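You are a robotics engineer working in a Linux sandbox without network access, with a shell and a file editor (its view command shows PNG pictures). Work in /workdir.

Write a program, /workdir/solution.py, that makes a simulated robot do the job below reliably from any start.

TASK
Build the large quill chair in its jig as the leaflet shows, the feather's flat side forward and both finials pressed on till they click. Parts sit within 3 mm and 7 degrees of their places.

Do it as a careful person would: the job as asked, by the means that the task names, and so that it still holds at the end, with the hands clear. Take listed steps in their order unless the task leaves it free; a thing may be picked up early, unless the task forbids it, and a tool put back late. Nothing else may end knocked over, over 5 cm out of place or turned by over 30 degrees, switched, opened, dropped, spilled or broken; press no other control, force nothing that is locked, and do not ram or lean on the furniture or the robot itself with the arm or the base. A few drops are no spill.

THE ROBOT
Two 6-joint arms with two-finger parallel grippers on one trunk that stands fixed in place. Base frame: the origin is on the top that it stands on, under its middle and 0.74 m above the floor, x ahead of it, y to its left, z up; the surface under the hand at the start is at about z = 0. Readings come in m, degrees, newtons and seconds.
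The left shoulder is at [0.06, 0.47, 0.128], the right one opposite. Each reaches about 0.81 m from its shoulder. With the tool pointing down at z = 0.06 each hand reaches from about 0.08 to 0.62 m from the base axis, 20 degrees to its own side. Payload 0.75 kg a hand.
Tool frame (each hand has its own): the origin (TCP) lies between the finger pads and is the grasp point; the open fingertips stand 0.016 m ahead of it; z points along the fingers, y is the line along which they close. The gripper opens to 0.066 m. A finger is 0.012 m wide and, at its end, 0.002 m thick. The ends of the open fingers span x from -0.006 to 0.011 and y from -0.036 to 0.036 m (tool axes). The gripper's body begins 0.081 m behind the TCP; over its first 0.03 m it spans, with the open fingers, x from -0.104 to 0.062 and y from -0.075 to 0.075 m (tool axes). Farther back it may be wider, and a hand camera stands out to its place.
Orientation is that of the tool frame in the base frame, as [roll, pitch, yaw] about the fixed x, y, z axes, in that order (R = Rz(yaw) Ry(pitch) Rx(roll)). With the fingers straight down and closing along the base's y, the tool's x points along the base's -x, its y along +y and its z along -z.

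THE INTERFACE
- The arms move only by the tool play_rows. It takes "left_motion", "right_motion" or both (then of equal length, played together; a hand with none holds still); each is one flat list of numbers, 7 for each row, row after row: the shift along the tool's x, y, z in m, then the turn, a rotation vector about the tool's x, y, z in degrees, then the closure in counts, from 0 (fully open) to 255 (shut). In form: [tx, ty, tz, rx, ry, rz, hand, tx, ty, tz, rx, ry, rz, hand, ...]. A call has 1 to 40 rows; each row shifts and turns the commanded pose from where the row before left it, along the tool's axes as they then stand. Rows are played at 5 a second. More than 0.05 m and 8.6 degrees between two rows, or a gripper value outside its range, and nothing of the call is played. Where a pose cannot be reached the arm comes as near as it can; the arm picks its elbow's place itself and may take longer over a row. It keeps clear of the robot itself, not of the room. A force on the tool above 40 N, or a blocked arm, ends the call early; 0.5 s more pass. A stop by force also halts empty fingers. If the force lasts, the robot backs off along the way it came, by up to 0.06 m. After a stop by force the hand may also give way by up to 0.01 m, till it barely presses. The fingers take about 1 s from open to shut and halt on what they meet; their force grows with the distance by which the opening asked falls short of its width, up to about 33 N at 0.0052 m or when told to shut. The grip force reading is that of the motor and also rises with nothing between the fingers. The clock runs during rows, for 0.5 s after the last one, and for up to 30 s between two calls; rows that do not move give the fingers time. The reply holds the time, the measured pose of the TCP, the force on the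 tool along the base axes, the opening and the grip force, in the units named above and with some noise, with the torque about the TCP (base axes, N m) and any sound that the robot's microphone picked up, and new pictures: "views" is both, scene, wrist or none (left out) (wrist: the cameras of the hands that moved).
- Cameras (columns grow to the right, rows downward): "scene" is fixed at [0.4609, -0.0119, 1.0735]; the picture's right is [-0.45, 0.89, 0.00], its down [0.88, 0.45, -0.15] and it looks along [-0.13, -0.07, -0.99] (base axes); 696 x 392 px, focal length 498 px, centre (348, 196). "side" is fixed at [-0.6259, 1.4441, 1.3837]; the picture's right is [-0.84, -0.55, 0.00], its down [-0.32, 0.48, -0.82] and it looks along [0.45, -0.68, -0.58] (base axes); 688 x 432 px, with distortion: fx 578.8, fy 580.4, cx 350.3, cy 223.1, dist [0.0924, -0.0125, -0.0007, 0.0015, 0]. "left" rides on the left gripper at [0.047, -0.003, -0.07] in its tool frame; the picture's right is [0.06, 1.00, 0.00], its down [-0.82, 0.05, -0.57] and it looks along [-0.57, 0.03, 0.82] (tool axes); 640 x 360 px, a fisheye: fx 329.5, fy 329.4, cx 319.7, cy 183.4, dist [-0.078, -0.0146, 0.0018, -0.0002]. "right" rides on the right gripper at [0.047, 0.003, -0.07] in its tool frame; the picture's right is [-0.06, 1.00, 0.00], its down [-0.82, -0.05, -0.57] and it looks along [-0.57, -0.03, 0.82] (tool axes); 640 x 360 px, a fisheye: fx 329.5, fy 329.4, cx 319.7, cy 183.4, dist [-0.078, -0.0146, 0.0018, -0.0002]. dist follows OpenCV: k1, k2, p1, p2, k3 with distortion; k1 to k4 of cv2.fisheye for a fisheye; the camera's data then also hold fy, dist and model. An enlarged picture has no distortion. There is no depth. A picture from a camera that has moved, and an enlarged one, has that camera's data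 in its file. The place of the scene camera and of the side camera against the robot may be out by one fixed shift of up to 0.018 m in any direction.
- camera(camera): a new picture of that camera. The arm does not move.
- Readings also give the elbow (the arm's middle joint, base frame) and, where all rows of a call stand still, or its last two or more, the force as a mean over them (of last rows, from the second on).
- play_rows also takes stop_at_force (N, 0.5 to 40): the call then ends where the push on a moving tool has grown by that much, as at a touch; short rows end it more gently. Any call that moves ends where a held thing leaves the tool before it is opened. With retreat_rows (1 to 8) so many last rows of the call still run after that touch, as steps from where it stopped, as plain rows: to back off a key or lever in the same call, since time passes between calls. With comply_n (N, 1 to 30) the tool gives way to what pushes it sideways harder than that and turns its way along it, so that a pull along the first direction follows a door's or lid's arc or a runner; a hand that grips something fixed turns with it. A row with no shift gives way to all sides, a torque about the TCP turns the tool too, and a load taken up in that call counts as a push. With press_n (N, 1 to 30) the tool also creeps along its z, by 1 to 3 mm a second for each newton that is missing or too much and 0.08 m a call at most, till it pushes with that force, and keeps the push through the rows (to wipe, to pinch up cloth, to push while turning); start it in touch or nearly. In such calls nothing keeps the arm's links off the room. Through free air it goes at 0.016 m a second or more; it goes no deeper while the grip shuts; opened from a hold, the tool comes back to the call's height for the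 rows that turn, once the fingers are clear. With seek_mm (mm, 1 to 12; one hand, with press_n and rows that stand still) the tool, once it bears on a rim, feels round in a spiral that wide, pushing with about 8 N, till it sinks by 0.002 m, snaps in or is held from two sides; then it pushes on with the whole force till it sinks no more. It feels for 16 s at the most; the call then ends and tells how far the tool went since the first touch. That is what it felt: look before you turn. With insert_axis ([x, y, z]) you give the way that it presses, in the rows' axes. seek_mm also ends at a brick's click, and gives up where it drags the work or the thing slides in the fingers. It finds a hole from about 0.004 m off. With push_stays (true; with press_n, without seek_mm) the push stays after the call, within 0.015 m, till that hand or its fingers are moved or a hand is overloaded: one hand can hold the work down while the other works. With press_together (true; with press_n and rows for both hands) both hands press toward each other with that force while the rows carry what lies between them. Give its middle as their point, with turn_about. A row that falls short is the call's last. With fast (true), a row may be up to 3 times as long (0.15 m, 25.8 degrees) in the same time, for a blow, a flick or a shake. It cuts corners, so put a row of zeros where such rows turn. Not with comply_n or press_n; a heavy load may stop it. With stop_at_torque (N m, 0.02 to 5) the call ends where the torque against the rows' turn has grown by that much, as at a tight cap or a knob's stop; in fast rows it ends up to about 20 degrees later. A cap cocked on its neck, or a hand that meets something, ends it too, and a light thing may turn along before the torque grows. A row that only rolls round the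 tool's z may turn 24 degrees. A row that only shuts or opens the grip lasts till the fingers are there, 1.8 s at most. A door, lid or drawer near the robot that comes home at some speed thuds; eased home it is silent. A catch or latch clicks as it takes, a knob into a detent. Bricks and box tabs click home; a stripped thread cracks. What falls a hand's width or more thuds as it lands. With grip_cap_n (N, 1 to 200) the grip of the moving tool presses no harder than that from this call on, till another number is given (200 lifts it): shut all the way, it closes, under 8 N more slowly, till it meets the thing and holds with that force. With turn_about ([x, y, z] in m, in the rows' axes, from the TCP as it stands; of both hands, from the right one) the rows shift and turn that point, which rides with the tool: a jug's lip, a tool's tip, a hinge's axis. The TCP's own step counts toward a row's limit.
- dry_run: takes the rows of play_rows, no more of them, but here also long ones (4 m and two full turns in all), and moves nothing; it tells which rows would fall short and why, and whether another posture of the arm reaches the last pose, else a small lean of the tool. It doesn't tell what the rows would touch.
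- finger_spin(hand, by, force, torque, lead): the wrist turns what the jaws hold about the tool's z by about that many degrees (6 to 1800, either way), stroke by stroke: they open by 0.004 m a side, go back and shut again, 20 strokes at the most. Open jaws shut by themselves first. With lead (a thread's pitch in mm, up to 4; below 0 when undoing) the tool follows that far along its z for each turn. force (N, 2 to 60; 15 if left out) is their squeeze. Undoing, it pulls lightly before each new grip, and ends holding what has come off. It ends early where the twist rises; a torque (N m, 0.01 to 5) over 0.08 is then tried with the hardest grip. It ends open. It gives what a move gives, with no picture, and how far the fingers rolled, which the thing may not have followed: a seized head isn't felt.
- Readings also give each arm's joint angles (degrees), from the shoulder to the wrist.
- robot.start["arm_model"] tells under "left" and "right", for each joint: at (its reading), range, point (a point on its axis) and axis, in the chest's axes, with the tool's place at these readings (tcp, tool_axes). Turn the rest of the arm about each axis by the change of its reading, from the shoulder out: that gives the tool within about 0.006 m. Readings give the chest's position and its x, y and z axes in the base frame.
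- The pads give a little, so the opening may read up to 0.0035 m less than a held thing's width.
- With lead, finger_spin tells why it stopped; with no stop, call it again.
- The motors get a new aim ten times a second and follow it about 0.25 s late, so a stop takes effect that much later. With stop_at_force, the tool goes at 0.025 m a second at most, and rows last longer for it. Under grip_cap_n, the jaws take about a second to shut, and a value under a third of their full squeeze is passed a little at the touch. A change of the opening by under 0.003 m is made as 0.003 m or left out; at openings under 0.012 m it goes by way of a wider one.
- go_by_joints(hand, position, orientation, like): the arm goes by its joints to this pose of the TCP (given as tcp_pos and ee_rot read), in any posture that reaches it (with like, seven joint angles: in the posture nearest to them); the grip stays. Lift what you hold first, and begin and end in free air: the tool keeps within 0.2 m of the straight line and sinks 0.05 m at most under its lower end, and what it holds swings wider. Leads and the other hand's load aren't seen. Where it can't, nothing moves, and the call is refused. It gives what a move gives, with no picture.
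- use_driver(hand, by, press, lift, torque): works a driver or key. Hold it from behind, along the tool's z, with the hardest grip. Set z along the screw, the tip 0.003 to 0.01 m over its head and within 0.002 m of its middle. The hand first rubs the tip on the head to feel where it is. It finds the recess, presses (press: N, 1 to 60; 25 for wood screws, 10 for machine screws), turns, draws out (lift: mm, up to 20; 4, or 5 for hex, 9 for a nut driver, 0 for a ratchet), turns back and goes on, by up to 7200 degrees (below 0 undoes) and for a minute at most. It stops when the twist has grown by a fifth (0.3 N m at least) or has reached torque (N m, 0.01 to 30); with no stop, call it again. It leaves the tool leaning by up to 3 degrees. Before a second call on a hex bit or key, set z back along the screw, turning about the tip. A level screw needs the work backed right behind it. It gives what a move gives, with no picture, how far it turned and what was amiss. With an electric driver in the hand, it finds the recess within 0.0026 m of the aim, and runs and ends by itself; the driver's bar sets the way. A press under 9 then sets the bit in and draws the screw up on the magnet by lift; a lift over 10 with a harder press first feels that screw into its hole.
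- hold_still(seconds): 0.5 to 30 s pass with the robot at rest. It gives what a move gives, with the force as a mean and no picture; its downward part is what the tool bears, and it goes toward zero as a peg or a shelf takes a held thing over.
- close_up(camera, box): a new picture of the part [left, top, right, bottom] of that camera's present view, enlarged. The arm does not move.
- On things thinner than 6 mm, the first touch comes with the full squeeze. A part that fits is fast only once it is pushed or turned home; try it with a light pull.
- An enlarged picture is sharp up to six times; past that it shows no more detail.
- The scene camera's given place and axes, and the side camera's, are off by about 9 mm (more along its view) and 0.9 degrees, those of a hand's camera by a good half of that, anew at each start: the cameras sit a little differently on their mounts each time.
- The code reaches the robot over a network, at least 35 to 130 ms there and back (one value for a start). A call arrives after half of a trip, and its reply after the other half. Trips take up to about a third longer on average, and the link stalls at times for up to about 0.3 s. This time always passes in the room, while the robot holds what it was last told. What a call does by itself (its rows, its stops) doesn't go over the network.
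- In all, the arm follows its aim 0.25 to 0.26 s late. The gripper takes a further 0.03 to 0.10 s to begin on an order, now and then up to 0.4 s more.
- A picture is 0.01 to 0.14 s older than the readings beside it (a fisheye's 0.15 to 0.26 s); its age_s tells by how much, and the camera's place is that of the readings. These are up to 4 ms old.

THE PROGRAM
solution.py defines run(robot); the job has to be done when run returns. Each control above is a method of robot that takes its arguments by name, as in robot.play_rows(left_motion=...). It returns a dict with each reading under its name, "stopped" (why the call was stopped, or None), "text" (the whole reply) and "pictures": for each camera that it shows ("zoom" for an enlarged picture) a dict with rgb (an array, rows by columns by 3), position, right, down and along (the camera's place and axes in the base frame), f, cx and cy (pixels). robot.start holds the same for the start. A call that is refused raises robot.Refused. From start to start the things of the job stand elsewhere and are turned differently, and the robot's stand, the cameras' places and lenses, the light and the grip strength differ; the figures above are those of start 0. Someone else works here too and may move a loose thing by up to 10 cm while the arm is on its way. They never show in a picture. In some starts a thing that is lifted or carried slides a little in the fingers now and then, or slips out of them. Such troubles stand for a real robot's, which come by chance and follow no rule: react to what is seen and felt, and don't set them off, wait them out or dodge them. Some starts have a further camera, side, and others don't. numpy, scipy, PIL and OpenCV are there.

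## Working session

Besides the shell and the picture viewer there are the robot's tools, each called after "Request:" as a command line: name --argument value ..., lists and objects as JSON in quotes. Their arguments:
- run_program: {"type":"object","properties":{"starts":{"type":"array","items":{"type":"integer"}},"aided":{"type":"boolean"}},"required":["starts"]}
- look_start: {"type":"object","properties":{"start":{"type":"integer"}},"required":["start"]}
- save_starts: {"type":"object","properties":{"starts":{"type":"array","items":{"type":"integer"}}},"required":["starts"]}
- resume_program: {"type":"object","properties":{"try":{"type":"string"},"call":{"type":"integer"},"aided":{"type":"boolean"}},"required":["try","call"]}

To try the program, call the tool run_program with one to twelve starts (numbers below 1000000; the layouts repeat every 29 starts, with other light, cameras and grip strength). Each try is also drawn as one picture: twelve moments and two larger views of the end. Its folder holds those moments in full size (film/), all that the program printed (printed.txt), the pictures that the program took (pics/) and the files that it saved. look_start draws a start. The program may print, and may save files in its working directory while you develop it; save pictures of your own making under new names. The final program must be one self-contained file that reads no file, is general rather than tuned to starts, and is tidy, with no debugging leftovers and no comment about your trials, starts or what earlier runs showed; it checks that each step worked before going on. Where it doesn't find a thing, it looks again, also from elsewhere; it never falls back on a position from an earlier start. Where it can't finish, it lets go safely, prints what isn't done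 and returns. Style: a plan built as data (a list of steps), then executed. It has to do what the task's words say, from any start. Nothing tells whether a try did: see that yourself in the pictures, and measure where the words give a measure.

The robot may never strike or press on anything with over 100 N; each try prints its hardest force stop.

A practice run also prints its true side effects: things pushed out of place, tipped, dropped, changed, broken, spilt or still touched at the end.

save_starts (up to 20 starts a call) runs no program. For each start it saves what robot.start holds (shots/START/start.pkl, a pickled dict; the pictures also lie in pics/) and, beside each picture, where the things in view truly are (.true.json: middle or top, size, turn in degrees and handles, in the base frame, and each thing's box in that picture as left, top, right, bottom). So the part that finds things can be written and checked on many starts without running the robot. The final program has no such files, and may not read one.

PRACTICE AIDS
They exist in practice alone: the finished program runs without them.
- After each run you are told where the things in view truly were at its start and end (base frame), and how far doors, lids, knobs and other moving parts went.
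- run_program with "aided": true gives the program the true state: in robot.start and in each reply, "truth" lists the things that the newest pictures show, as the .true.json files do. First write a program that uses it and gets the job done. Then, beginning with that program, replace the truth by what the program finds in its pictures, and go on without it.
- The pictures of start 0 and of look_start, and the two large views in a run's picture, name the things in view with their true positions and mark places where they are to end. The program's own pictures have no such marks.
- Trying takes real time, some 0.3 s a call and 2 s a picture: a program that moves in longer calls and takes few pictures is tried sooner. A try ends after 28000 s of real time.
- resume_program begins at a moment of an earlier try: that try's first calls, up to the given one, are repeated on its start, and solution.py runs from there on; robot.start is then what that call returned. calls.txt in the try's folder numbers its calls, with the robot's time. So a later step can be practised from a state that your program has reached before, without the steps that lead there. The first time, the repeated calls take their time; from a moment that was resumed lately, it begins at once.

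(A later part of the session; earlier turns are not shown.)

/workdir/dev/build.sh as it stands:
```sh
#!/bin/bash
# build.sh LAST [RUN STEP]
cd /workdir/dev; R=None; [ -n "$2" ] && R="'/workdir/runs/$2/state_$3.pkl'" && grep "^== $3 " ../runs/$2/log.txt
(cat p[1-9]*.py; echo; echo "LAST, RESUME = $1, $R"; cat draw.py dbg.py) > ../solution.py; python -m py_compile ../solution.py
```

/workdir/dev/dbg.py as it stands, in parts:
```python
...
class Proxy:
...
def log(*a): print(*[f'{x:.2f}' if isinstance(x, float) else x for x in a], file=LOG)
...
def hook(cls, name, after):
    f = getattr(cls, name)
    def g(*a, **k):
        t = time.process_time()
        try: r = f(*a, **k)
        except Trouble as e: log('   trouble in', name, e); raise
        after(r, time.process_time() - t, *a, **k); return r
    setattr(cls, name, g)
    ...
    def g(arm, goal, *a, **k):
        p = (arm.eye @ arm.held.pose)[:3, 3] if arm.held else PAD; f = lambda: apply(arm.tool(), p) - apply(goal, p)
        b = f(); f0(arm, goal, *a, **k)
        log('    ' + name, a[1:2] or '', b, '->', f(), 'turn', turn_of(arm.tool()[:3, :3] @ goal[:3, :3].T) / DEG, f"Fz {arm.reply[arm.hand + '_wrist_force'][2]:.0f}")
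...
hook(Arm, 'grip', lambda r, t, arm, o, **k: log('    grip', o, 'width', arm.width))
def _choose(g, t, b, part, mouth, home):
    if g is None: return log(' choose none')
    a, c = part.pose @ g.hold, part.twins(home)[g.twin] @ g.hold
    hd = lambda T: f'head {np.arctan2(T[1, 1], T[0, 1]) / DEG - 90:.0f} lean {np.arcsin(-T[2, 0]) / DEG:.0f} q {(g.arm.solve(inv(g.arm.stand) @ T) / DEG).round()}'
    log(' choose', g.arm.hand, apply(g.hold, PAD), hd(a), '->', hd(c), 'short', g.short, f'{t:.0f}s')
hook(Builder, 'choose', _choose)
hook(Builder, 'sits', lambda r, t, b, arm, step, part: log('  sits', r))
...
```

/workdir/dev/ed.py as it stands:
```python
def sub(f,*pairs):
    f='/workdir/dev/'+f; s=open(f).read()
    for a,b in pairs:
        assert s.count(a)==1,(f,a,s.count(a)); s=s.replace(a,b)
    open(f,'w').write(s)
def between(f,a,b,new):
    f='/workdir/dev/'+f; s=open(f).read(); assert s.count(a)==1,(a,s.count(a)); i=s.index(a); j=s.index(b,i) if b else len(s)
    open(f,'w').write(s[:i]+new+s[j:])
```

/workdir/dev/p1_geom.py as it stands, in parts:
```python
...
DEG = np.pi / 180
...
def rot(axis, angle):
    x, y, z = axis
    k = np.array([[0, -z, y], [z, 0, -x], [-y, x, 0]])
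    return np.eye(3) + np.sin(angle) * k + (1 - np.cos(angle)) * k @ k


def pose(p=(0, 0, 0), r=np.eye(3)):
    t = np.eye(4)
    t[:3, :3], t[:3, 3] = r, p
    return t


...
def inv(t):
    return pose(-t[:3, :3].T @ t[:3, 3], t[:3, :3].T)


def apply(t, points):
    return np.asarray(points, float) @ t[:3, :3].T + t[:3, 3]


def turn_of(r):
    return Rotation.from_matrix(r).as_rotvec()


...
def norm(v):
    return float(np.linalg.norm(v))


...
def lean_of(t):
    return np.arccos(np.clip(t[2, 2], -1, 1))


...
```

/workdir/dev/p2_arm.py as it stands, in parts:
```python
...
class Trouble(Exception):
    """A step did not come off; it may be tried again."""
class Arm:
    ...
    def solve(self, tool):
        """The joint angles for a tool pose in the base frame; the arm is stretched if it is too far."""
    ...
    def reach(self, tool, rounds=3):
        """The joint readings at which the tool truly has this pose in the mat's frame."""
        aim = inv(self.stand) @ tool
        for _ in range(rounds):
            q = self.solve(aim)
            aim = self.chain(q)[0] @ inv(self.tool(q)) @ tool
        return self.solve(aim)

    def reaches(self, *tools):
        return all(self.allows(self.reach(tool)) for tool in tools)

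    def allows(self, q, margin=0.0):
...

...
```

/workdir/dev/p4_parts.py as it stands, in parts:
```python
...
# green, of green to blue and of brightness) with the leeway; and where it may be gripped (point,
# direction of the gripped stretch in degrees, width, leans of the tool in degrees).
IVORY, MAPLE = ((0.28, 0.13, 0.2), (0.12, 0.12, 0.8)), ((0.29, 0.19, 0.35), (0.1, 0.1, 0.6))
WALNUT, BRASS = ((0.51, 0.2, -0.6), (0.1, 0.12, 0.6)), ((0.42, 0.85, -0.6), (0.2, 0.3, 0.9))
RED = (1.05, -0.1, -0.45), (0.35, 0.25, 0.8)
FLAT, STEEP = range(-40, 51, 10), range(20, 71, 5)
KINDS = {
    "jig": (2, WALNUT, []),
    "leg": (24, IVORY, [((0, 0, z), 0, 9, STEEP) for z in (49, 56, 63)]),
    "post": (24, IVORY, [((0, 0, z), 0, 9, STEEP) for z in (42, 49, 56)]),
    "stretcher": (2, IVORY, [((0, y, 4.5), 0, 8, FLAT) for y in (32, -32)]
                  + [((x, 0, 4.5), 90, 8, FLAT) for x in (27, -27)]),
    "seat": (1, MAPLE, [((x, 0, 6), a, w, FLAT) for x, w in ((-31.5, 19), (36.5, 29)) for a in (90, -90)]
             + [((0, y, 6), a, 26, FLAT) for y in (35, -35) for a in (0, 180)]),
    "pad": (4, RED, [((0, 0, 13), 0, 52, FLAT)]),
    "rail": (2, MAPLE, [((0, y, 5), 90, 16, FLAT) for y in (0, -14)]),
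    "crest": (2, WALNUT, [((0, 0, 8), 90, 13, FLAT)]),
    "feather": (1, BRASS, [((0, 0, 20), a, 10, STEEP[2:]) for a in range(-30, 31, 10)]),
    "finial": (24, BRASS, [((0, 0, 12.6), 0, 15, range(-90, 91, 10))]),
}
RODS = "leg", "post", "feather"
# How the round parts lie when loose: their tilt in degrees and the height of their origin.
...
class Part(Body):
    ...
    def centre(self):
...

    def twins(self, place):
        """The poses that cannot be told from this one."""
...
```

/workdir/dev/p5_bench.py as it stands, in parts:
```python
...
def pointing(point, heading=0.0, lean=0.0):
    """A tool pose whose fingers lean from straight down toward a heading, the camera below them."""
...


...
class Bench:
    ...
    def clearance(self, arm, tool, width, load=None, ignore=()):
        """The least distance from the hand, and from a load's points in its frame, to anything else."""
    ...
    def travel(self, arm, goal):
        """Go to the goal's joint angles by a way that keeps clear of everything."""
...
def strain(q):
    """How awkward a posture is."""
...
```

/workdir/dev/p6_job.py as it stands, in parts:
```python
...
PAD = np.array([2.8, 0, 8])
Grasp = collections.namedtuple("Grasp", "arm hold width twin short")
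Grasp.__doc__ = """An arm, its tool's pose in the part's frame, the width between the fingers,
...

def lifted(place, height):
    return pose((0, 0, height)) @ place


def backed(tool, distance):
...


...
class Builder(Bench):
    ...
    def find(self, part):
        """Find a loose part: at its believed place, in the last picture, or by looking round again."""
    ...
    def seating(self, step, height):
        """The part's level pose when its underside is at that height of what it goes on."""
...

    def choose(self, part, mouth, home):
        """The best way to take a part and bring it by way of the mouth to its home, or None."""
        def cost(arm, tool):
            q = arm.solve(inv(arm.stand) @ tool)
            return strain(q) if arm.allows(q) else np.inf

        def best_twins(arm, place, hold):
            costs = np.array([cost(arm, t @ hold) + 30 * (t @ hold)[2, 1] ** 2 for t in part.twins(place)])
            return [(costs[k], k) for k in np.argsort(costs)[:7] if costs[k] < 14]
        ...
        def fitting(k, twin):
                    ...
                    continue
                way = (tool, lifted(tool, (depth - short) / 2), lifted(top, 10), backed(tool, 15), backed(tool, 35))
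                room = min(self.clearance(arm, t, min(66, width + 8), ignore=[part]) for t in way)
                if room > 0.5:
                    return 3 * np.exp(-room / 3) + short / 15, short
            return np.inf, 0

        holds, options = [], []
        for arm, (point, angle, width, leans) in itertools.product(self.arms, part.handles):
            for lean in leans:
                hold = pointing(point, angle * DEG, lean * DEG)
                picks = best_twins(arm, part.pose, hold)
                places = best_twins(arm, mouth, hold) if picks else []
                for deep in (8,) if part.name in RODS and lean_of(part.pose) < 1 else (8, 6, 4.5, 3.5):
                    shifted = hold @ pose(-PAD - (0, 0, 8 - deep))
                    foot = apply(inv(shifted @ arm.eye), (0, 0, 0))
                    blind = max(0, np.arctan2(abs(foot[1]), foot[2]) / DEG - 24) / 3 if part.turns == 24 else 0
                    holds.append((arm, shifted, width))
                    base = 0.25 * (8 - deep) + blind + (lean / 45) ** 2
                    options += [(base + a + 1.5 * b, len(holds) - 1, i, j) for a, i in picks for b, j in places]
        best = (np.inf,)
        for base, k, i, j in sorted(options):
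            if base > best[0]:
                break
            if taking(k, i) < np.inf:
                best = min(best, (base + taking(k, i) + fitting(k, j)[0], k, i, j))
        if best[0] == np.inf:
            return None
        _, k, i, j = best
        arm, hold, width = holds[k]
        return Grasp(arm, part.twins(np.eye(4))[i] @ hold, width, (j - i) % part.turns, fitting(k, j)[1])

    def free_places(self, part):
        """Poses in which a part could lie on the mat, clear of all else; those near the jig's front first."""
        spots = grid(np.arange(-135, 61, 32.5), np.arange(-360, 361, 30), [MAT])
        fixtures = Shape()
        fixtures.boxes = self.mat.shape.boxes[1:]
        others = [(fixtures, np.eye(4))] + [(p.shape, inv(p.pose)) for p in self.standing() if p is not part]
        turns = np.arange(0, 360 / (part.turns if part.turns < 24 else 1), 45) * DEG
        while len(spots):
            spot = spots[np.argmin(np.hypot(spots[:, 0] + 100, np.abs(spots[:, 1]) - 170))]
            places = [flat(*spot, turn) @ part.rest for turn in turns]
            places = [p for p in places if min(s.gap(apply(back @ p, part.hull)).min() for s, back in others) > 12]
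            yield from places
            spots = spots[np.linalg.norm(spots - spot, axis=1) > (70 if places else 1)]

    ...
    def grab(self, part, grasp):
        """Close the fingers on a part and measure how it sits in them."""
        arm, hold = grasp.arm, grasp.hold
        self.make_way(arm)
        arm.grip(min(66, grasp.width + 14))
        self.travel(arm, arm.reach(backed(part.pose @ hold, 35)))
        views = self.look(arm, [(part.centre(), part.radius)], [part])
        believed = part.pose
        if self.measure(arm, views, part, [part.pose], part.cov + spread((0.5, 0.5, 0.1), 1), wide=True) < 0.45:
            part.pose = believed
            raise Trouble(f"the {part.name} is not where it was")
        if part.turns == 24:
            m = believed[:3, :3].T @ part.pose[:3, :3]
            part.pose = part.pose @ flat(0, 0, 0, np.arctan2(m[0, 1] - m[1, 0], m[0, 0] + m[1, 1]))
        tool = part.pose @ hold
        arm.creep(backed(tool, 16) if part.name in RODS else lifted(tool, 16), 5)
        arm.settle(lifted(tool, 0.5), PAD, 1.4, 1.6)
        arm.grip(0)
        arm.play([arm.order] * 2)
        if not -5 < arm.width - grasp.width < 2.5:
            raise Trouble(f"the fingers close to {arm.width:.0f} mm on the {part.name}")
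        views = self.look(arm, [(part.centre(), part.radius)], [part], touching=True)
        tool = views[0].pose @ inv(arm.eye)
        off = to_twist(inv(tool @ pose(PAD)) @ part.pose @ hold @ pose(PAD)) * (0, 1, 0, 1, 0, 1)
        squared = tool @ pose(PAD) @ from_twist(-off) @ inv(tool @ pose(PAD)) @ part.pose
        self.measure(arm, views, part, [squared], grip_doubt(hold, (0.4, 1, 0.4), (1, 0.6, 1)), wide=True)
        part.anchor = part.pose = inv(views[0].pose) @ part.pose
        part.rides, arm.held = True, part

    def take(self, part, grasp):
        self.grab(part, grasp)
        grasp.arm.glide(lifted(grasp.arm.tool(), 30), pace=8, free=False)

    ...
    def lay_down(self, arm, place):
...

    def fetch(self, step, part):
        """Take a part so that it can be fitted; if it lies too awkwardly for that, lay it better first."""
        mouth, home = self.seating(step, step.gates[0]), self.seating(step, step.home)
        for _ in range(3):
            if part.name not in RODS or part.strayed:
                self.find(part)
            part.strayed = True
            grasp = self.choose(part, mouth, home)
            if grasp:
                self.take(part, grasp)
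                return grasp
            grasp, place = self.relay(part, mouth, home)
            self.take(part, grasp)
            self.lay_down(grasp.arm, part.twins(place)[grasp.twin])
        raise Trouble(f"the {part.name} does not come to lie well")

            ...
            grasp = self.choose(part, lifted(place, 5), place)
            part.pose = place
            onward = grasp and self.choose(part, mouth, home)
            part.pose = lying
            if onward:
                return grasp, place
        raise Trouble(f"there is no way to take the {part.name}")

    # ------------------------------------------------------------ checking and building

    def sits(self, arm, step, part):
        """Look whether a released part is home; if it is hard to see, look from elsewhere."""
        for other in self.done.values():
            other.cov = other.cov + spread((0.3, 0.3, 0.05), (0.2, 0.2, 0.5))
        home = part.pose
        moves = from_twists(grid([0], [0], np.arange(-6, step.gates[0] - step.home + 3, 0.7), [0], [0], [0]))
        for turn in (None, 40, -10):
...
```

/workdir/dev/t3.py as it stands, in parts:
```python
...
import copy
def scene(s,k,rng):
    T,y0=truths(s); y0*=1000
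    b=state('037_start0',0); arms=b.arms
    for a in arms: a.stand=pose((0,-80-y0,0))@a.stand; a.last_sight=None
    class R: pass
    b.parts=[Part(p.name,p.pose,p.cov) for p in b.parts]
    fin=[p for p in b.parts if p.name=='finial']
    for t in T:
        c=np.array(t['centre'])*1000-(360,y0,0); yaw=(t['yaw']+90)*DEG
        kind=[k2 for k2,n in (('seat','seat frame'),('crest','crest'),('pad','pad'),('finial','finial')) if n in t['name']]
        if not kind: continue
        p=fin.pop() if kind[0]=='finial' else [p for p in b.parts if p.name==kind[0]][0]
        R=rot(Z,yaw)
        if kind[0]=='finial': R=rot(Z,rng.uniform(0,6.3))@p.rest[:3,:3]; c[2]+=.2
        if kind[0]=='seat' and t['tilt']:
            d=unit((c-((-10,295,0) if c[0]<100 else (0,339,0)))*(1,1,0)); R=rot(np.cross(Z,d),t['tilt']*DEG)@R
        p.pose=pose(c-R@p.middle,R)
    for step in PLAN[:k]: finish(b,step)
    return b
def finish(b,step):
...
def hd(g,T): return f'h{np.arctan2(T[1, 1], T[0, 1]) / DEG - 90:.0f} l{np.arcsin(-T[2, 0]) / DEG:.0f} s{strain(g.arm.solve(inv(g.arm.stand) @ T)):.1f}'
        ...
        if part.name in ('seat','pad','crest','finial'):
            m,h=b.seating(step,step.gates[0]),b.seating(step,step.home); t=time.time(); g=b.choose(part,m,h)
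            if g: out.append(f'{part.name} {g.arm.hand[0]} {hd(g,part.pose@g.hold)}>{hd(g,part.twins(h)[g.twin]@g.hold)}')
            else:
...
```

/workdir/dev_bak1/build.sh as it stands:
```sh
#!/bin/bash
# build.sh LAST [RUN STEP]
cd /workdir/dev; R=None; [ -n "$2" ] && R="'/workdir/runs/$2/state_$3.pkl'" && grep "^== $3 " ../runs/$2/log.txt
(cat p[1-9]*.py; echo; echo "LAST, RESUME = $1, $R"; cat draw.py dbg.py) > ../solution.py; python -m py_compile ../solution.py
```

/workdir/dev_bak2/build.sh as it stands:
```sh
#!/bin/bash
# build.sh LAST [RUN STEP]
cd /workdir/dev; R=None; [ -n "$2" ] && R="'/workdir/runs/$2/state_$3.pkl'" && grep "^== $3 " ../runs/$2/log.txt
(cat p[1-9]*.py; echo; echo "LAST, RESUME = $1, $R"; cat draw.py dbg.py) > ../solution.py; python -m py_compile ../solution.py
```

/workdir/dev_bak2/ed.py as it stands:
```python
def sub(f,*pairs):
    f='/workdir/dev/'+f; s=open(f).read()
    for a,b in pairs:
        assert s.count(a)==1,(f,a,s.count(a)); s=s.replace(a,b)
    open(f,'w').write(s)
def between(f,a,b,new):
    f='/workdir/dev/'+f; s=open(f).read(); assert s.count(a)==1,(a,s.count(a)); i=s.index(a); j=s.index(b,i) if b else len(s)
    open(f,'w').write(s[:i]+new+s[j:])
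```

```bash
cd /workdir/dev; cat > e.py <<'E'
from ed import *
sub('p6_job.py',('"Grasp", "arm hold width twin short")','"Grasp", "arm hold width twin short cost")'),
("""the twin of the goal that the part goes to, and how far short of it the fingers have to let go.\"\"\"""",
 """the twin of the goal that the part goes to, how far short of it the fingers let go, and how awkward it all is.\"\"\""""),
("for arm, (point, angle, width, leans) in itertools.product","for arm, (point, angle, width, leans, extra) in itertools.product"),
("base = 0.25 * (8 - deep) + blind + (lean / 45) ** 2","base = extra + 0.25 * (8 - deep) + blind + (lean / 45) ** 2"),
("""        _, k, i, j = best
""","""        total, k, i, j = best
"""),
("(j - i) % part.turns, fitting(k, j)[1])","(j - i) % part.turns, fitting(k, j)[1], total)"))
between('p6_job.py','            grasp = self.choose(part, mouth, home)\n            if grasp:','    # ------------------------------------------------------------ checking',
'''            direct = self.choose(part, mouth, home)
            detour = self.relay(part, mouth, home, direct.cost - 3 if direct else 12) if not direct or direct.cost > 9 else None
            if not detour:
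                if not direct:
                    break
                self.take(part, direct)
                return direct
            grasp, place = detour
            self.take(part, grasp)
            self.lay_down(grasp.arm, part.twins(place)[grasp.twin])
        raise Trouble(f"there is no way to take the {part.name}")

    def relay(self, part, mouth, home, limit):
        """A grasp and a place to lay a part from which taking it home costs less than the limit, or None."""
        lying = part.pose
        if self.choose(part, lying, lying):
            for place in itertools.islice(self.free_places(part), 40):
                part.pose = place
                onward = self.choose(part, mouth, home)
                part.pose = lying
                grasp = onward and onward.cost < limit and self.choose(part, lifted(place, 5), place)
                if grasp:
                    return grasp, place

''')
between('p4_parts.py','KINDS = {','RODS =','''KINDS = {
    "jig": (2, WALNUT, []),
    "leg": (24, IVORY, [((0, 0, z), 0, 9, STEEP, 0) for z in (49, 56, 63)]),
    "post": (24, IVORY, [((0, 0, z), 0, 9, STEEP, 0) for z in (42, 49, 56)]),
    "stretcher": (2, IVORY, [((0, y, 4.5), 0, 8, FLAT, 0) for y in (32, -32)]
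                  + [((x, 0, 4.5), 90, 8, FLAT, 0) for x in (27, -27)]),
    "seat": (1, MAPLE, [((x, 0, 6), a, w, FLAT, 0) for x, w in ((-31.5, 19), (36.5, 29)) for a in (90, -90)]
             + [((0, y, 6), a, 26, FLAT, 0) for y in (35, -35) for a in (0, 180)]),
    "pad": (4, RED, [((0, 0, 13), 0, 52, FLAT, 0)]),
    "rail": (2, MAPLE, [((0, y, 5), 90, 16, FLAT, (y / 10) ** 2) for y in (0, 14, -14, 34, -34)]),
    "crest": (2, WALNUT, [((0, y, 7), 90, 13, FLAT, (y / 10) ** 2) for y in (0, 14, -14, 34, -34)]),
    "feather": (1, BRASS, [((0, 0, 20), a, 10, STEEP[2:], 0) for a in range(-30, 31, 10)]),
    "finial": (24, BRASS, [((0, 0, 12.6), 0, 15, range(30, 91, 10), 0), ((0, 0, 12.6), 0, 15, range(-90, -40, 10), 4)]),
}
''')
sub('p4_parts.py',("direction of the gripped stretch in degrees, width, leans of the tool in degrees).","direction of the gripped stretch in degrees, width, leans of the tool in degrees, drawback)."))
sub('t3.py',("c=np.array(t['centre'])*1000-(360,y0,0); yaw=(t['yaw']+90)*DEG","c=np.array(t['centre'])*1000-(360,y0,0); yaw=(t.get('yaw',0)+90)*DEG"),
("rot(Z,rng.uniform(0,6.3))","rot(Z,yaw-15*DEG+rng.uniform(-.25,.25)+np.pi*((FLIP+len(fin))%2))"),
("def scene","FLIP=int(sys.argv[2]) if len(sys.argv)>2 else 0\ndef scene"))
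between('t3.py',"            if g: out.append","        finish(b,step)\n    print","""            r=b.relay(part,m,h,g.cost-3 if g else 12) if not g or g.cost>9 else None
            if r: out.append(f'{part.name} RELAY({g.cost if g else 99:.0f}) {r[0].arm.hand[0]} {r[0].cost:.0f} {r[1][:2,3].round()} {time.time()-t:.0f}s')
            elif g: out.append(f'{part.name} {g.arm.hand[0]} {g.cost:.0f}'+(f' {hd(g,part.pose@g.hold)}>{hd(g,part.twins(h)[g.twin]@g.hold)} {time.time()-t:.0f}s' if g.cost>7 else ''))
            else: out.append(f'{part.name} NONE {part.centre().round()} ax{np.arctan2(part.pose[1,2],part.pose[0,2])/DEG:.0f} {time.time()-t:.0f}s')
""")
E
python e.py; (timeout 570 python t3.py "range(29)" 0 > o1.txt 2>&1 & timeout 570 python t3.py "range(28,-1,-1)" 1 > o2.txt 2>&1; wait); cat o1.txt; cut -d'|' -f1,4,5 o2.txt | sed 's/seat[^|]*|//'
```

```text
0 seat l 4 | pad r 2 | crest r 1 | finial r 7 h-163 l-45 s3.5>h75 l40 s0.2 1s | finial r 5
1 seat RELAY(99) l 4 [-140.  180.] 13s | pad r 3 | crest r 4 | finial r 7 | finial r 6
2 seat l 2 | pad r 3 | crest l 4 | finial r 6 | finial r 7 h-152 l-25 s1.9>h75 l60 s0.9 0s
3 seat l 2 | pad r 2 | crest r 1 | finial r 7 | finial r 5
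4 seat l 1 | pad r 3 | crest r 6 | finial r 5 | finial r 7 h-123 l-25 s1.8>h75 l60 s0.9 0s
5 seat l 4 | pad r 2 | crest r 2 | finial r 4 | finial RELAY(11) r 12 [-113. -180.] 2s
6 seat l 1 | pad r 4 | crest r 3 | finial r 4 | finial r 4
7 seat l 2 | pad r 4 | crest l 6 | finial NONE [ 189. -269.    7.] ax66 1s | finial r 4
8 seat l 3 | pad r 3 | crest RELAY(16) r 17 [-102. -180.] 2s | finial r 5 | finial r 7 h-179 l-35 s3.0>h60 l50 s0.0 0s
9 seat l 2 | pad r 3 | crest RELAY(99) r 4 [-102. -180.] 2s | finial r 9 h-154 l-25 s2.8>h75 l60 s0.6 0s | finial r 4
10 seat l 1 | pad r 3 | crest r 3 | finial r 5 | finial r 4
11 seat l 5 | pad r 2 | crest r 5 | finial r 7 | finial r 4
12 seat l 2 | pad r 3 | crest r 6 | finial RELAY(10) r 7 [-113. -180.] 2s | finial r 4
13 seat l 2 | pad r 4 | crest NONE [147. -69.  20.] ax0 2s | finial r 5 | finial r 4
14 seat l 2 | pad r 4 | crest r 5 | finial r 7 h-183 l-35 s2.7>h75 l50 s0.2 1s | finial r 5
15 seat r 6 | pad r 2 | crest r 3 | finial NONE [  -6. -417.    7.] ax16 2s | finial r 5
16 seat l 2 | pad r 4 | crest r 3 | finial RELAY(9) r 8 [-113. -180.] 2s | finial r 4
17 seat l 3 | pad r 4 | crest r 3 | finial r 6 | finial r 9 h-170 l-25 s2.7>h75 l60 s0.9 1s
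18 seat l 2 | pad r 4 | crest l 5 | finial RELAY(9) r 6 [-113. -180.] 2s | finial r 8 h-146 l-25 s2.1>h75 l60 s0.9 0s
19 seat l 6 | pad r 2 | crest r 2 | finial r 7 | finial r 6
20 seat l 2 | pad r 4 | crest RELAY(16) l 3 [-102.  180.] 3s | finial r 5 | finial r 4
21 seat RELAY(99) l 3 [-140.  180.] 9s | pad r 3 | crest r 1 | finial r 5 | finial r 6
22 seat l 3 | pad r 2 | crest r 3 | finial RELAY(9) r 7 [-113. -180.] 1s | finial r 7
23 seat l 1 | pad r 4 | crest RELAY(99) r 7 [-102. -180.] 3s | finial r 5 | finial r 5
24 seat l 1 | pad r 4 | crest r 6 | finial NONE [ 207. -244.    7.] ax81 1s | finial r 4
25 seat l 1 | pad r 3 | crest r 3 | finial r 7 | finial RELAY(11) r 10 [-113. -180.] 2s
26 seat RELAY(99) l 4 [-140.  180.] 3s | pad r 2 | crest r 3 | finial r 5 | finial r 4
27 seat l 2 | pad r 3 | crest r 7 | finial r 7 | finial r 4
28 seat l 1 | pad r 4 | crest l 5 | finial r 9 h-170 l-25 s2.5>h75 l60 s0.6 0s | finial r 7
28  finial r 4 | finial r 5
27  finial r 4 | finial r 5
26  finial r 9 h-161 l-25 s2.1>h75 l60 s1.2 1s | finial r 5
25  finial r 6 | finial r 4
24  finial r 5 | finial RELAY(11) r 12 [-113. -180.] 2s
23  finial r 6 | finial r 7 h-141 l-25 s1.7>h75 l60 s0.9 0s
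22  finial r 5 | finial r 6
21  finial r 6 | finial r 5
20  finial r 4 | finial r 6
19  finial r 6 | finial r 4
18  finial r 7 h-150 l-25 s1.6>h75 l60 s0.6 0s | finial RELAY(9) r 7 [-113. -180.] 2s
17  finial NONE [  27. -411.    7.] ax117 2s | finial r 4
16  finial r 4 | finial r 5
15  finial NONE [  -6. -417.    7.] ax-167 2s | finial r 4
14  finial r 4 | finial r 4
13  finial RELAY(13) r 7 [-113. -180.] 2s | finial r 8 h-136 l-25 s2.3>h75 l60 s0.9 0s
12  finial r 5 | finial r 6
11  finial r 7 | finial r 9 h-170 l-25 s2.4>h60 l60 s1.1 1s
10  finial r 6 | finial r 8 h-167 l-25 s2.2>h75 l60 s0.9 0s
9  finial r 4 | finial r 7
8  finial r 6 | finial r 4
7  finial r 5 | finial r 5
6  finial r 5 | finial r 4
5  finial RELAY(9) r 8 [-113. -180.] 1s | finial r 4
4  finial r 4 | finial r 4
3  finial r 6 | finial r 4
2  finial r 5 | finial r 5
1  finial r 6 | finial r 6
0  finial r 5 | finial r 4
```

```bash
cd /workdir/dev; cat > e.py <<'E'
from ed import *
between('p6_job.py','Grasp = collections','def lifted','''Grasp = collections.namedtuple("Grasp", "arm hold width approach opening twin short cost")
Grasp.__doc__ = """An arm; its tool's pose in the part's frame and the width between the fingers, once shut and on the
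way in; the twin of the goal that the part goes to; how far short of it the fingers let go; how awkward it all is."""
# Ways in where room is tight: the hand comes askew (closing squares the part) or less wide open (mm to spare).
KNACKS = [(np.eye(3), 13), (np.eye(3), 7)] + [
    (rot(axis, side * angle * DEG), spare) for axis, angle, spare in ((Y, 8, 10), (X, 8, 10), (Z, 20, 14), (Z, 45, 22))
    for side in (1, -1)]


''')
between('p6_job.py','    def choose(self','    def free_places','''    def choose(self, part, mouth, home, knack=KNACKS[0]):
        """The best way to take a part and bring it by way of the mouth (None: nowhere) to its home, or None."""
        def approach(place, hold):
            grip = pose(apply(place @ hold, PAD))
            return grip @ pose(r=knack[0]) @ inv(grip) @ place @ hold

        def easiest(arm, place, hold, aim=np.matmul):
            postures = [arm.solve(inv(arm.stand) @ aim(twin, hold)) for twin in part.twins(place)]
            costs = [strain(q) + 30 * (twin @ hold)[2, 1] ** 2 if arm.allows(q) else np.inf
                     for q, twin in zip(postures, part.twins(place))]
            return [(costs[k], k) for k in np.argsort(costs)[:7] if costs[k] < 14]

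        @functools.lru_cache(None)
        def taking(k, twin):
            arm, hold, width = holds[k]
            tool = approach(part.twins(part.pose)[twin], hold)
            if not arm.reaches(tool, backed(tool, 35), lifted(tool, 30)):
                return np.inf
            room = self.clearance(arm, tool, width, ignore=[part])
            for back in (0, 10, 22, 35):
                if room > 0:
                    room = min(room, self.clearance(arm, backed(tool, back), min(66, width + knack[1])) - back / 15)
            return 2 * np.exp(-room / 2) if room > 0 else np.inf

        @functools.lru_cache(None)
        def fitting(k, twin):
            if mouth is None:
                return 0, 0
            arm, hold, width = holds[k]
            top, bottom = (part.twins(place)[twin] @ hold for place in (mouth, home))
            depth = norm(top[:3, 3] - bottom[:3, 3])
            for short in np.arange(0, max(0.6 * depth, 3) if depth > 30 or part.name == "pad" else 1, 2 + depth // 25):
                tool = lifted(bottom, short)
                if not arm.reaches(tool, backed(tool, 35), lifted(top, 24)):
                    continue
                way = (tool, lifted(tool, (depth - short) / 2), lifted(top, 10), backed(tool, 15), backed(tool, 35))
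                room = min(self.clearance(arm, t, min(66, width + 8), ignore=[part]) for t in way)
                if room > 0.5:
                    return 3 * np.exp(-room / 3) + short / 15, short
            return np.inf, 0

        holds, options = [], []
        for arm, (point, angle, width, leans, drawback) in itertools.product(self.arms, part.handles):
            for lean in leans:
                hold = pointing(point, angle * DEG, lean * DEG)
                picks = easiest(arm, part.pose, hold @ pose(-PAD), approach)
                places = easiest(arm, mouth, hold @ pose(-PAD)) if picks and mouth is not None else [(0, 0)]
                for deep in (8,) if part.name in RODS and lean_of(part.pose) < 1 else (8, 6, 4.5, 3.5):
                    shifted = hold @ pose(-PAD - (0, 0, 8 - deep))
                    foot = apply(inv(shifted @ arm.eye), (0, 0, 0))
                    blind = max(0, np.arctan2(abs(foot[1]), foot[2]) / DEG - 24) / 3 if part.turns == 24 else 0
                    holds.append((arm, shifted, width))
                    base = drawback + 0.25 * (8 - deep) + blind + (lean / 45) ** 2
                    options += [(base + a + 1.5 * b, len(holds) - 1, i, j) for a, i in picks for b, j in places]
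        best = (np.inf,)
        for base, k, i, j in sorted(options):
            if base > best[0]:
                break
            if taking(k, i) < np.inf:
                best = min(best, (base + taking(k, i) + fitting(k, j)[0], k, i, j))
        if best[0] == np.inf:
            return None
        cost, k, i, j = best
        arm, hold, width = holds[k]
        hold = part.twins(np.eye(4))[i] @ hold
        return Grasp(arm, hold, width, inv(part.pose) @ approach(part.pose, hold), min(66, width + knack[1]),
                     (j - i) % part.turns, fitting(k, j)[1], cost)

    def route(self, step, part):
        """A grasp that takes the part home, or one and a place to lay it from where that is much easier."""
        mouth, home, lying = self.seating(step, step.gates[0]), self.seating(step, step.home), part.pose
        for knack in KNACKS:
            direct = self.choose(part, mouth, home, knack)
            if direct and (direct.cost < 11 or part.name in RODS):
                return direct, None
            if not direct and not self.choose(part, None, None, knack):
                continue
            for place in itertools.islice(self.free_places(part), 30):
                part.pose = place
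                onward = self.choose(part, mouth, home)
                part.pose = lying
                grasp = onward and onward.cost < 8 and self.choose(part, lifted(place, 5), place, knack)
                if grasp and (not direct or grasp.cost < direct.cost + 2):
                    return grasp, part.twins(place)[grasp.twin]
            if direct:
                return direct, None
        raise Trouble(f"there is no way to take the {part.name}")

''')
between('p6_job.py','    def fetch(self','    # ------------------------------------------------------------ checking','''    def fetch(self, step, part):
        """Take a part so that it can be fitted; if it lies too awkwardly for that, lay it better first."""
        for _ in range(3):
            if part.name not in RODS or part.strayed:
                self.find(part)
            part.strayed = True
            grasp, place = self.route(step, part)
            self.take(part, grasp)
            if place is None:
                return grasp
            self.lay_down(grasp.arm, place)
        raise Trouble(f"the {part.name} does not come to lie well")

''')
sub('p6_job.py',("""        arm.grip(min(66, grasp.width + 14))
        self.travel(arm, arm.reach(backed(part.pose @ hold, 35)))""","""        arm.grip(grasp.opening)
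        self.travel(arm, arm.reach(backed(part.pose @ grasp.approach, 35)))"""),
("        tool = part.pose @ hold\n","        tool = part.pose @ grasp.approach\n"),
("            self.grab(part, grasp)\n        raise","            self.grab(part, grasp._replace(approach=grasp.hold))\n        raise"))
between('t3.py',"            m,h=b.seating","        finish(b,step)\n    print","""            h=b.seating(step,step.home); t=time.time()
            try:
                g,pl=b.route(step,part); sk=turn_of((part.pose@g.approach@inv(part.pose@g.hold))[:3,:3])/DEG
                out.append(f'{part.name} {g.arm.hand[0]} {g.cost:.0f}'+(f' RELAY {pl[:2,3].round()}' if pl is not None else '')+(f' KNACK {sk.round()} {g.opening}' if g.opening!=min(66,g.width+13) else '')+(f' {time.time()-t:.0f}s' if time.time()-t>5 else ''))
            except Trouble: out.append(f'{part.name} NONE {part.centre().round()} ax{np.arctan2(part.pose[1,2],part.pose[0,2])/DEG:.0f} {time.time()-t:.0f}s')
""")
sub('dbg.py',("def _choose(g, t, b, part, mouth, home):\n    if g is None: return log(' choose none')\n","def _choose(r, t, b, step, part):\n    g, home = r[0], b.seating(step, step.home) if r[1] is None else r[1]\n    if r[1] is not None: g = g._replace(twin=0); log(' RELAY')\n"),
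("hook(Builder, 'choose', _choose)","hook(Builder, 'route', _choose)"),("'short', g.short,","'short', g.short, 'cost', g.cost, 'opening', g.opening,"))
E
python e.py; (timeout 570 python t3.py "[1,7,8,13,15,16,17,24,26,28]" 0 > o1.txt 2>&1 & timeout 570 python t3.py "[7,13,15,16,17,24,28,3,11,2]" 1 > o2.txt 2>&1; wait); cat o1.txt o2.txt
```

```text
1 seat l 4 RELAY [-140.  180.] 13s | pad r 3 | crest r 4 | finial r 7 | finial r 4
7 seat l 2 | pad r 4 | crest l 6 | finial r 14 RELAY [-113. -180.] KNACK [ 0. -8.  0.] 25 | finial r 4
8 seat l 3 | pad r 3 | crest r 17 RELAY [-102. -180.] | finial r 5 | finial r 7
13 seat l 2 | pad r 3 | crest r 7 RELAY [-102. -180.] KNACK [ 0. -8.  0.] 23 9s | finial r 6 | finial r 4
15 seat r 6 | pad r 2 | crest r 3 | finial r 8 KNACK [ 0.  0. 45.] 37 20s | finial r 5
16 seat l 2 | pad r 4 | crest r 3 | finial r 9 | finial r 4
17 seat l 3 | pad r 3 | crest r 3 | finial r 6 | finial r 9
24 seat l 1 | pad r 4 | crest r 6 | finial NONE [ 207. -244.    7.] ax62 8s | finial r 4
26 seat l 4 RELAY [-140.  180.] | pad r 2 | crest r 3 | finial r 5 | finial r 4
28 seat l 1 | pad r 4 | crest l 5 | finial r 7 | finial r 9
7 seat l 2 | pad r 4 | crest l 6 | finial r 5 | finial r 5
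13 seat l 2 | pad r 3 | crest r 7 RELAY [-102. -180.] KNACK [ 0. -8.  0.] 23 9s | finial r 10 | finial r 11
15 seat r 6 | pad r 2 | crest r 3 | finial r 6 KNACK [0. 0. 0.] 22 | finial r 4
16 seat l 2 | pad r 4 | crest r 3 | finial r 4 | finial r 5
17 seat l 3 | pad r 3 | crest r 3 | finial r 10 | finial r 4
24 seat l 1 | pad r 4 | crest r 6 | finial r 5 | finial r 8
28 seat l 1 | pad r 4 | crest l 5 | finial r 4 | finial r 5
3 seat l 2 | pad r 2 | crest r 1 | finial r 6 | finial r 4
11 seat l 5 | pad r 2 | crest r 5 | finial r 6 | finial r 11
2 seat l 2 | pad r 3 | crest l 4 | finial r 5 | finial r 5
```

```bash
cd /workdir/dev; ./build.sh 99; python -m pyflakes ../solution.py 2>/dev/null | head
```

```text
(no output)
```

Request:
run_program --starts '[30,37,53,61]'

```text
start 30: the program ran to its end; ended at 1037 s after 509 calls; force stops 0; side effects: qc knob0 is still touched; qc crest is still touched; picture: runs/038_start30/film.png
truly, at the start (base frame, m): swan quill leg middle [0.455, 0.17, 0.054], turned -90.0 degrees; swan quill leg middle [0.455, 0.122, 0.054], turned -90.0 degrees; swan quill leg middle [0.455, 0.074, 0.054], turned -90.0 degrees; swan quill leg middle [0.455, 0.026, 0.054], turned -90.0 degrees; quill stretcher frame middle [0.35, 0.035, 0.023], turned -90.0 degrees; maple seat frame middle [0.279, 0.208, 0.021], turned -110.0 degrees; long quill post middle [0.465, -0.286, 0.08], turned -90.0 degrees; long quill post middle [0.465, -0.398, 0.08], turned -90.0 degrees; maple back rail middle [0.38, -0.3, 0.023], turned -90.0 degrees; feather splat middle [0.465, -0.339, 0.055], turned -90.0 degrees; arched crest rail middle [0.508, -0.279, 0.02], turned 96.0 degrees; drop-in seat pad middle [0.313, -0.437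, 0.019], turned -131.0 degrees; brass finial middle [0.373, -0.527, 0.017], turned 74.0 degrees; brass finial middle [0.431, -0.446, 0.017], turned -21.0 degrees; teal t-shirt middle [0.303, 0.395, 0.034], its own corners (two of the hem, then the upper outer ends) [[0.372, 0.395, 0.002], [0.316, 0.395, 0.001], [0.275, 0.489, 0.001], [0.362, 0.313, 0.005]], the middle of its top edge [0.212, 0.4, 0.002], 21% lying open; weighted chair jig middle [0.325, -0.13, 0.023], turned -90.0 degrees
truly, at the end (base frame, m): swan quill leg middle [0.351, -0.162, 0.061], turned -32.0 degrees; swan quill leg middle [0.297, -0.161, 0.061], turned -103.0 degrees; swan quill leg middle [0.352, -0.098, 0.061], turned -115.0 degrees; swan quill leg middle [0.298, -0.097, 0.061], turned -118.0 degrees; quill stretcher frame middle [0.325, -0.13, 0.057], turned -91.0 degrees; maple seat frame middle [0.33, -0.13, 0.101], turned -91.0 degrees; long quill post middle [0.372, -0.095, 0.169], turned -63.0 degrees; long quill post middle [0.362, -0.166, 0.18], turned -80.0 degrees; maple back rail middle [0.365, -0.13, 0.141], turned -97.0 degrees; feather splat middle [0.37, -0.118, 0.177], turned -104.0 degrees; arched crest rail middle [0.37, -0.131, 0.238], turned -101.0 degrees; drop-in seat pad middle [0.325, -0.13, 0.109], turned 0.0 degrees; brass finial middle [0.364, -0.167, 0.249], turned -125.0 degrees; brass finial middle [0.431, -0.446, 0.017], turned -21.0 degrees; weighted chair jig middle [0.325, -0.13, 0.023], turned -90.0 degrees; teal t-shirt middle [0.303, 0.395, 0.034], its own corners (two of the hem, then the upper outer ends) [[0.372, 0.395, 0.002], [0.316, 0.395, 0.001], [0.275, 0.489, 0.001], [0.362, 0.313, 0.005]], the middle of its top edge [0.212, 0.4, 0.002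], 21% lying open
44, in build
    return _build(b, step)
  File "solution.py", line 1614, in build
    Fitting(self, step, grasp).run()
    ~~~~~~~~~~~~~~~~~~~~~~~~~~~~~~^^
  File "solution.py", line 1725, in run
    raise Trouble(f"the {self.part.name} does not go in")
<run_path>.Trouble: the finial does not go in

start 37: the program ran to its end; ended at 745 s after 384 calls; force stops 0; side effects: qc crest is still touched; picture: runs/038_start37/film.png
truly, at the start (base frame, m): swan quill leg middle [0.455, 0.32, 0.054], turned -90.0 degrees; swan quill leg middle [0.455, 0.272, 0.054], turned -90.0 degrees; swan quill leg middle [0.455, 0.224, 0.054], turned -90.0 degrees; swan quill leg middle [0.455, 0.176, 0.054], turned -90.0 degrees; quill stretcher frame middle [0.35, 0.185, 0.023], turned -90.0 degrees; maple seat frame middle [0.349, 0.288, 0.022], turned 91.0 degrees; long quill post middle [0.465, -0.136, 0.08], turned -90.0 degrees; long quill post middle [0.465, -0.248, 0.08], turned -90.0 degrees; maple back rail middle [0.38, -0.15, 0.023], turned -90.0 degrees; feather splat middle [0.465, -0.189, 0.055], turned -90.0 degrees; arched crest rail middle [0.454, -0.05, 0.02], turned 48.0 degrees; drop-in seat pad middle [0.367, -0.281, 0.019], turned 1.0 degrees; brass finial middle [0.42, -0.343, 0.017], turned -84.0 degrees; brass finial middle [0.384, -0.374, 0.017], turned 32.0 degrees; weighted chair jig middle [0.325, 0.02, 0.023], turned -90.0 degrees; chair job board middle [0.36, 0.02, 0.014], turned -90.0 degrees
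truly, at the end (base frame, m): swan quill leg middle [0.352, -0.012, 0.061], turned -132.0 degrees; swan quill leg middle [0.298, -0.012, 0.061], turned -120.0 degrees; swan quill leg middle [0.352, 0.052, 0.061], turned -115.0 degrees; swan quill leg middle [0.298, 0.052, 0.061], turned -115.0 degrees; quill stretcher frame middle [0.325, 0.02, 0.057], turned -90.0 degrees; maple seat frame middle [0.33, 0.02, 0.101], turned -90.0 degrees; long quill post middle [0.367, 0.056, 0.163], turned -67.0 degrees; long quill post middle [0.367, -0.016, 0.163], turned -95.0 degrees; maple back rail middle [0.366, 0.02, 0.129], turned -90.0 degrees; feather splat middle [0.366, 0.023, 0.166], turned -96.0 degrees; arched crest rail middle [0.455, -0.049, 0.052], turned 48.0 degrees; drop-in seat pad middle [0.325, 0.02, 0.109], turned 89.0 degrees; brass finial middle [0.421, -0.343, 0.017], turned -84.0 degrees; brass finial middle [0.384, -0.374, 0.017], turned 32.0 degrees; chair job board middle [0.36, 0.02, 0.014], turned -90.0 degrees; weighted chair jig middle [0.325, 0.02, 0.023], turned -90.0 degrees
.travel(arm, arm.reach(lifted(place, 20) @ inv(arm.eye @ part.pose)))
    ~~~~~~~~~~~^^^^^^^^^^^^^^^^^^^^^^^^^^^^^^^^^^^^^^^^^^^^^^^^^^^^^^^^^^^^^^
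  File "solution.py", line 1041, in travel
    raise Trouble(f"no clear way for the {arm.hand} arm")
<run_path>.Trouble: no clear way for the right arm

start 53: the program ran to its end; ended at 846 s after 430 calls; force stops 0; side effects: qc knob0 is still touched; qc crest is still touched; picture: runs/038_start53/film.png
truly, at the start (base frame, m): swan quill leg middle [0.455, 0.32, 0.054], turned -90.0 degrees; swan quill leg middle [0.455, 0.272, 0.054], turned -90.0 degrees; swan quill leg middle [0.455, 0.224, 0.054], turned -90.0 degrees; swan quill leg middle [0.455, 0.176, 0.054], turned -90.0 degrees; quill stretcher frame middle [0.35, 0.185, 0.023], turned -90.0 degrees; maple seat frame middle [0.268, 0.337, 0.02], turned 141.0 degrees; long quill post middle [0.465, -0.136, 0.08], turned -90.0 degrees; long quill post middle [0.465, -0.248, 0.08], turned -90.0 degrees; maple back rail middle [0.38, -0.15, 0.023], turned -90.0 degrees; feather splat middle [0.465, -0.189, 0.055], turned -90.0 degrees; arched crest rail middle [0.442, -0.059, 0.02], turned -68.0 degrees; drop-in seat pad middle [0.444, -0.37, 0.019], turned -27.0 degrees; brass finial middle [0.351, -0.235, 0.017], turned 143.0 degrees; brass finial middle [0.567, -0.224, 0.007], turned -4.0 degrees; weighted chair jig middle [0.325, 0.02, 0.023], turned -90.0 degrees; chair job board middle [0.36, 0.02, 0.014], turned -90.0 degrees
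truly, at the end (base frame, m): swan quill leg middle [0.352, -0.011, 0.062], turned -136.0 degrees; swan quill leg middle [0.298, -0.012, 0.062], turned -118.0 degrees; swan quill leg middle [0.35, 0.053, 0.062], turned -118.0 degrees; swan quill leg middle [0.297, 0.052, 0.062], turned -120.0 degrees; quill stretcher frame middle [0.325, 0.02, 0.058], turned -89.0 degrees; maple seat frame middle [0.329, 0.021, 0.101], turned -86.0 degrees; long quill post middle [0.365, 0.056, 0.167], turned -48.0 degrees; long quill post middle [0.375, -0.016, 0.164], turned -65.0 degrees; maple back rail middle [0.368, 0.022, 0.132], turned -84.0 degrees; feather splat middle [0.375, 0.025, 0.169], turned -87.0 degrees; arched crest rail middle [0.374, 0.016, 0.222], turned -79.0 degrees; drop-in seat pad middle [0.324, 0.021, 0.109], turned 94.0 degrees; brass finial middle [0.367, 0.051, 0.236], turned -117.0 degrees; brass finial middle [0.567, -0.224, 0.007], turned -4.0 degrees; weighted chair jig middle [0.325, 0.02, 0.023], turned -90.0 degrees; chair job board middle [0.36, 0.02, 0.014], turned -90.0 degrees
x(4, int(norm((goal - start)[:3, 3]) / pace)))]
                              ~~~~~~~~~~~^^^^^^^^^^^^^^^^^^^^^^^^^^^^^^^^^^^^^^^^^^^^^^^^^^^^^^^^^^^^^^
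  File "solution.py", line 406, in joints
    raise Trouble(f"the {self.hand} arm does not reach")
<run_path>.Trouble: the right arm does not reach

start 61: the program ran to its end; ended at 916 s after 464 calls; force stops 1, the hardest at 40 N; side effects: qc knob0 is still touched; qc crest is still touched; picture: runs/038_start61/film.png
truly, at the start (base frame, m): swan quill leg middle [0.455, 0.22, 0.054], turned -90.0 degrees; swan quill leg middle [0.455, 0.172, 0.054], turned -90.0 degrees; swan quill leg middle [0.455, 0.124, 0.054], turned -90.0 degrees; swan quill leg middle [0.455, 0.076, 0.054], turned -90.0 degrees; quill stretcher frame middle [0.35, 0.085, 0.023], turned -90.0 degrees; maple seat frame middle [0.316, 0.206, 0.023], turned -61.0 degrees; long quill post middle [0.465, -0.236, 0.08], turned -90.0 degrees; long quill post middle [0.465, -0.348, 0.08], turned -90.0 degrees; maple back rail middle [0.38, -0.25, 0.023], turned -90.0 degrees; feather splat middle [0.465, -0.289, 0.055], turned -90.0 degrees; arched crest rail middle [0.33, -0.25, 0.028], turned -90.0 degrees; drop-in seat pad middle [0.277, -0.376, 0.019], turned 71.0 degrees; brass finial middle [0.351, -0.356, 0.017], turned -145.0 degrees; brass finial middle [0.372, -0.508, 0.007], turned 25.0 degrees; weighted chair jig middle [0.325, -0.08, 0.023], turned -90.0 degrees; chair job board middle [0.36, -0.08, 0.014], turned -90.0 degrees
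truly, at the end (base frame, m): swan quill leg middle [0.354, -0.114, 0.062], turned -117.0 degrees; swan quill leg middle [0.3, -0.113, 0.062], turned -116.0 degrees; swan quill leg middle [0.355, -0.05, 0.061], turned -108.0 degrees; swan quill leg middle [0.3, -0.049, 0.062], turned -119.0 degrees; quill stretcher frame middle [0.327, -0.081, 0.059], turned -90.0 degrees; maple seat frame middle [0.337, -0.082, 0.108], turned -92.0 degrees; long quill post middle [0.374, -0.048, 0.161], turned -58.0 degrees; long quill post middle [0.379, -0.12, 0.161], turned -73.0 degrees; maple back rail middle [0.375, -0.084, 0.128], turned -89.0 degrees; feather splat middle [0.38, -0.081, 0.164], turned -97.0 degrees; arched crest rail middle [0.38, -0.084, 0.218], turned -81.0 degrees; drop-in seat pad middle [0.335, -0.082, 0.117], turned 178.0 degrees; brass finial middle [0.374, -0.049, 0.23], turned -116.0 degrees; brass finial middle [0.372, -0.508, 0.007], turned 25.0 degrees; weighted chair jig middle [0.325, -0.081, 0.023], turned -90.0 degrees; chair job board middle [0.36, -0.08, 0.014], turned -90.0 degrees
, line 384, in play
    raise Trouble(f"the {self.hand} arm stopped: {self.reply['stopped']}")
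<run_path>.Trouble: the right arm stopped: stopped in row 25 (right hand): the force on the tool passed its limit at 40 N (the readings are from after the stop); the commanded pose is now the measured one
```

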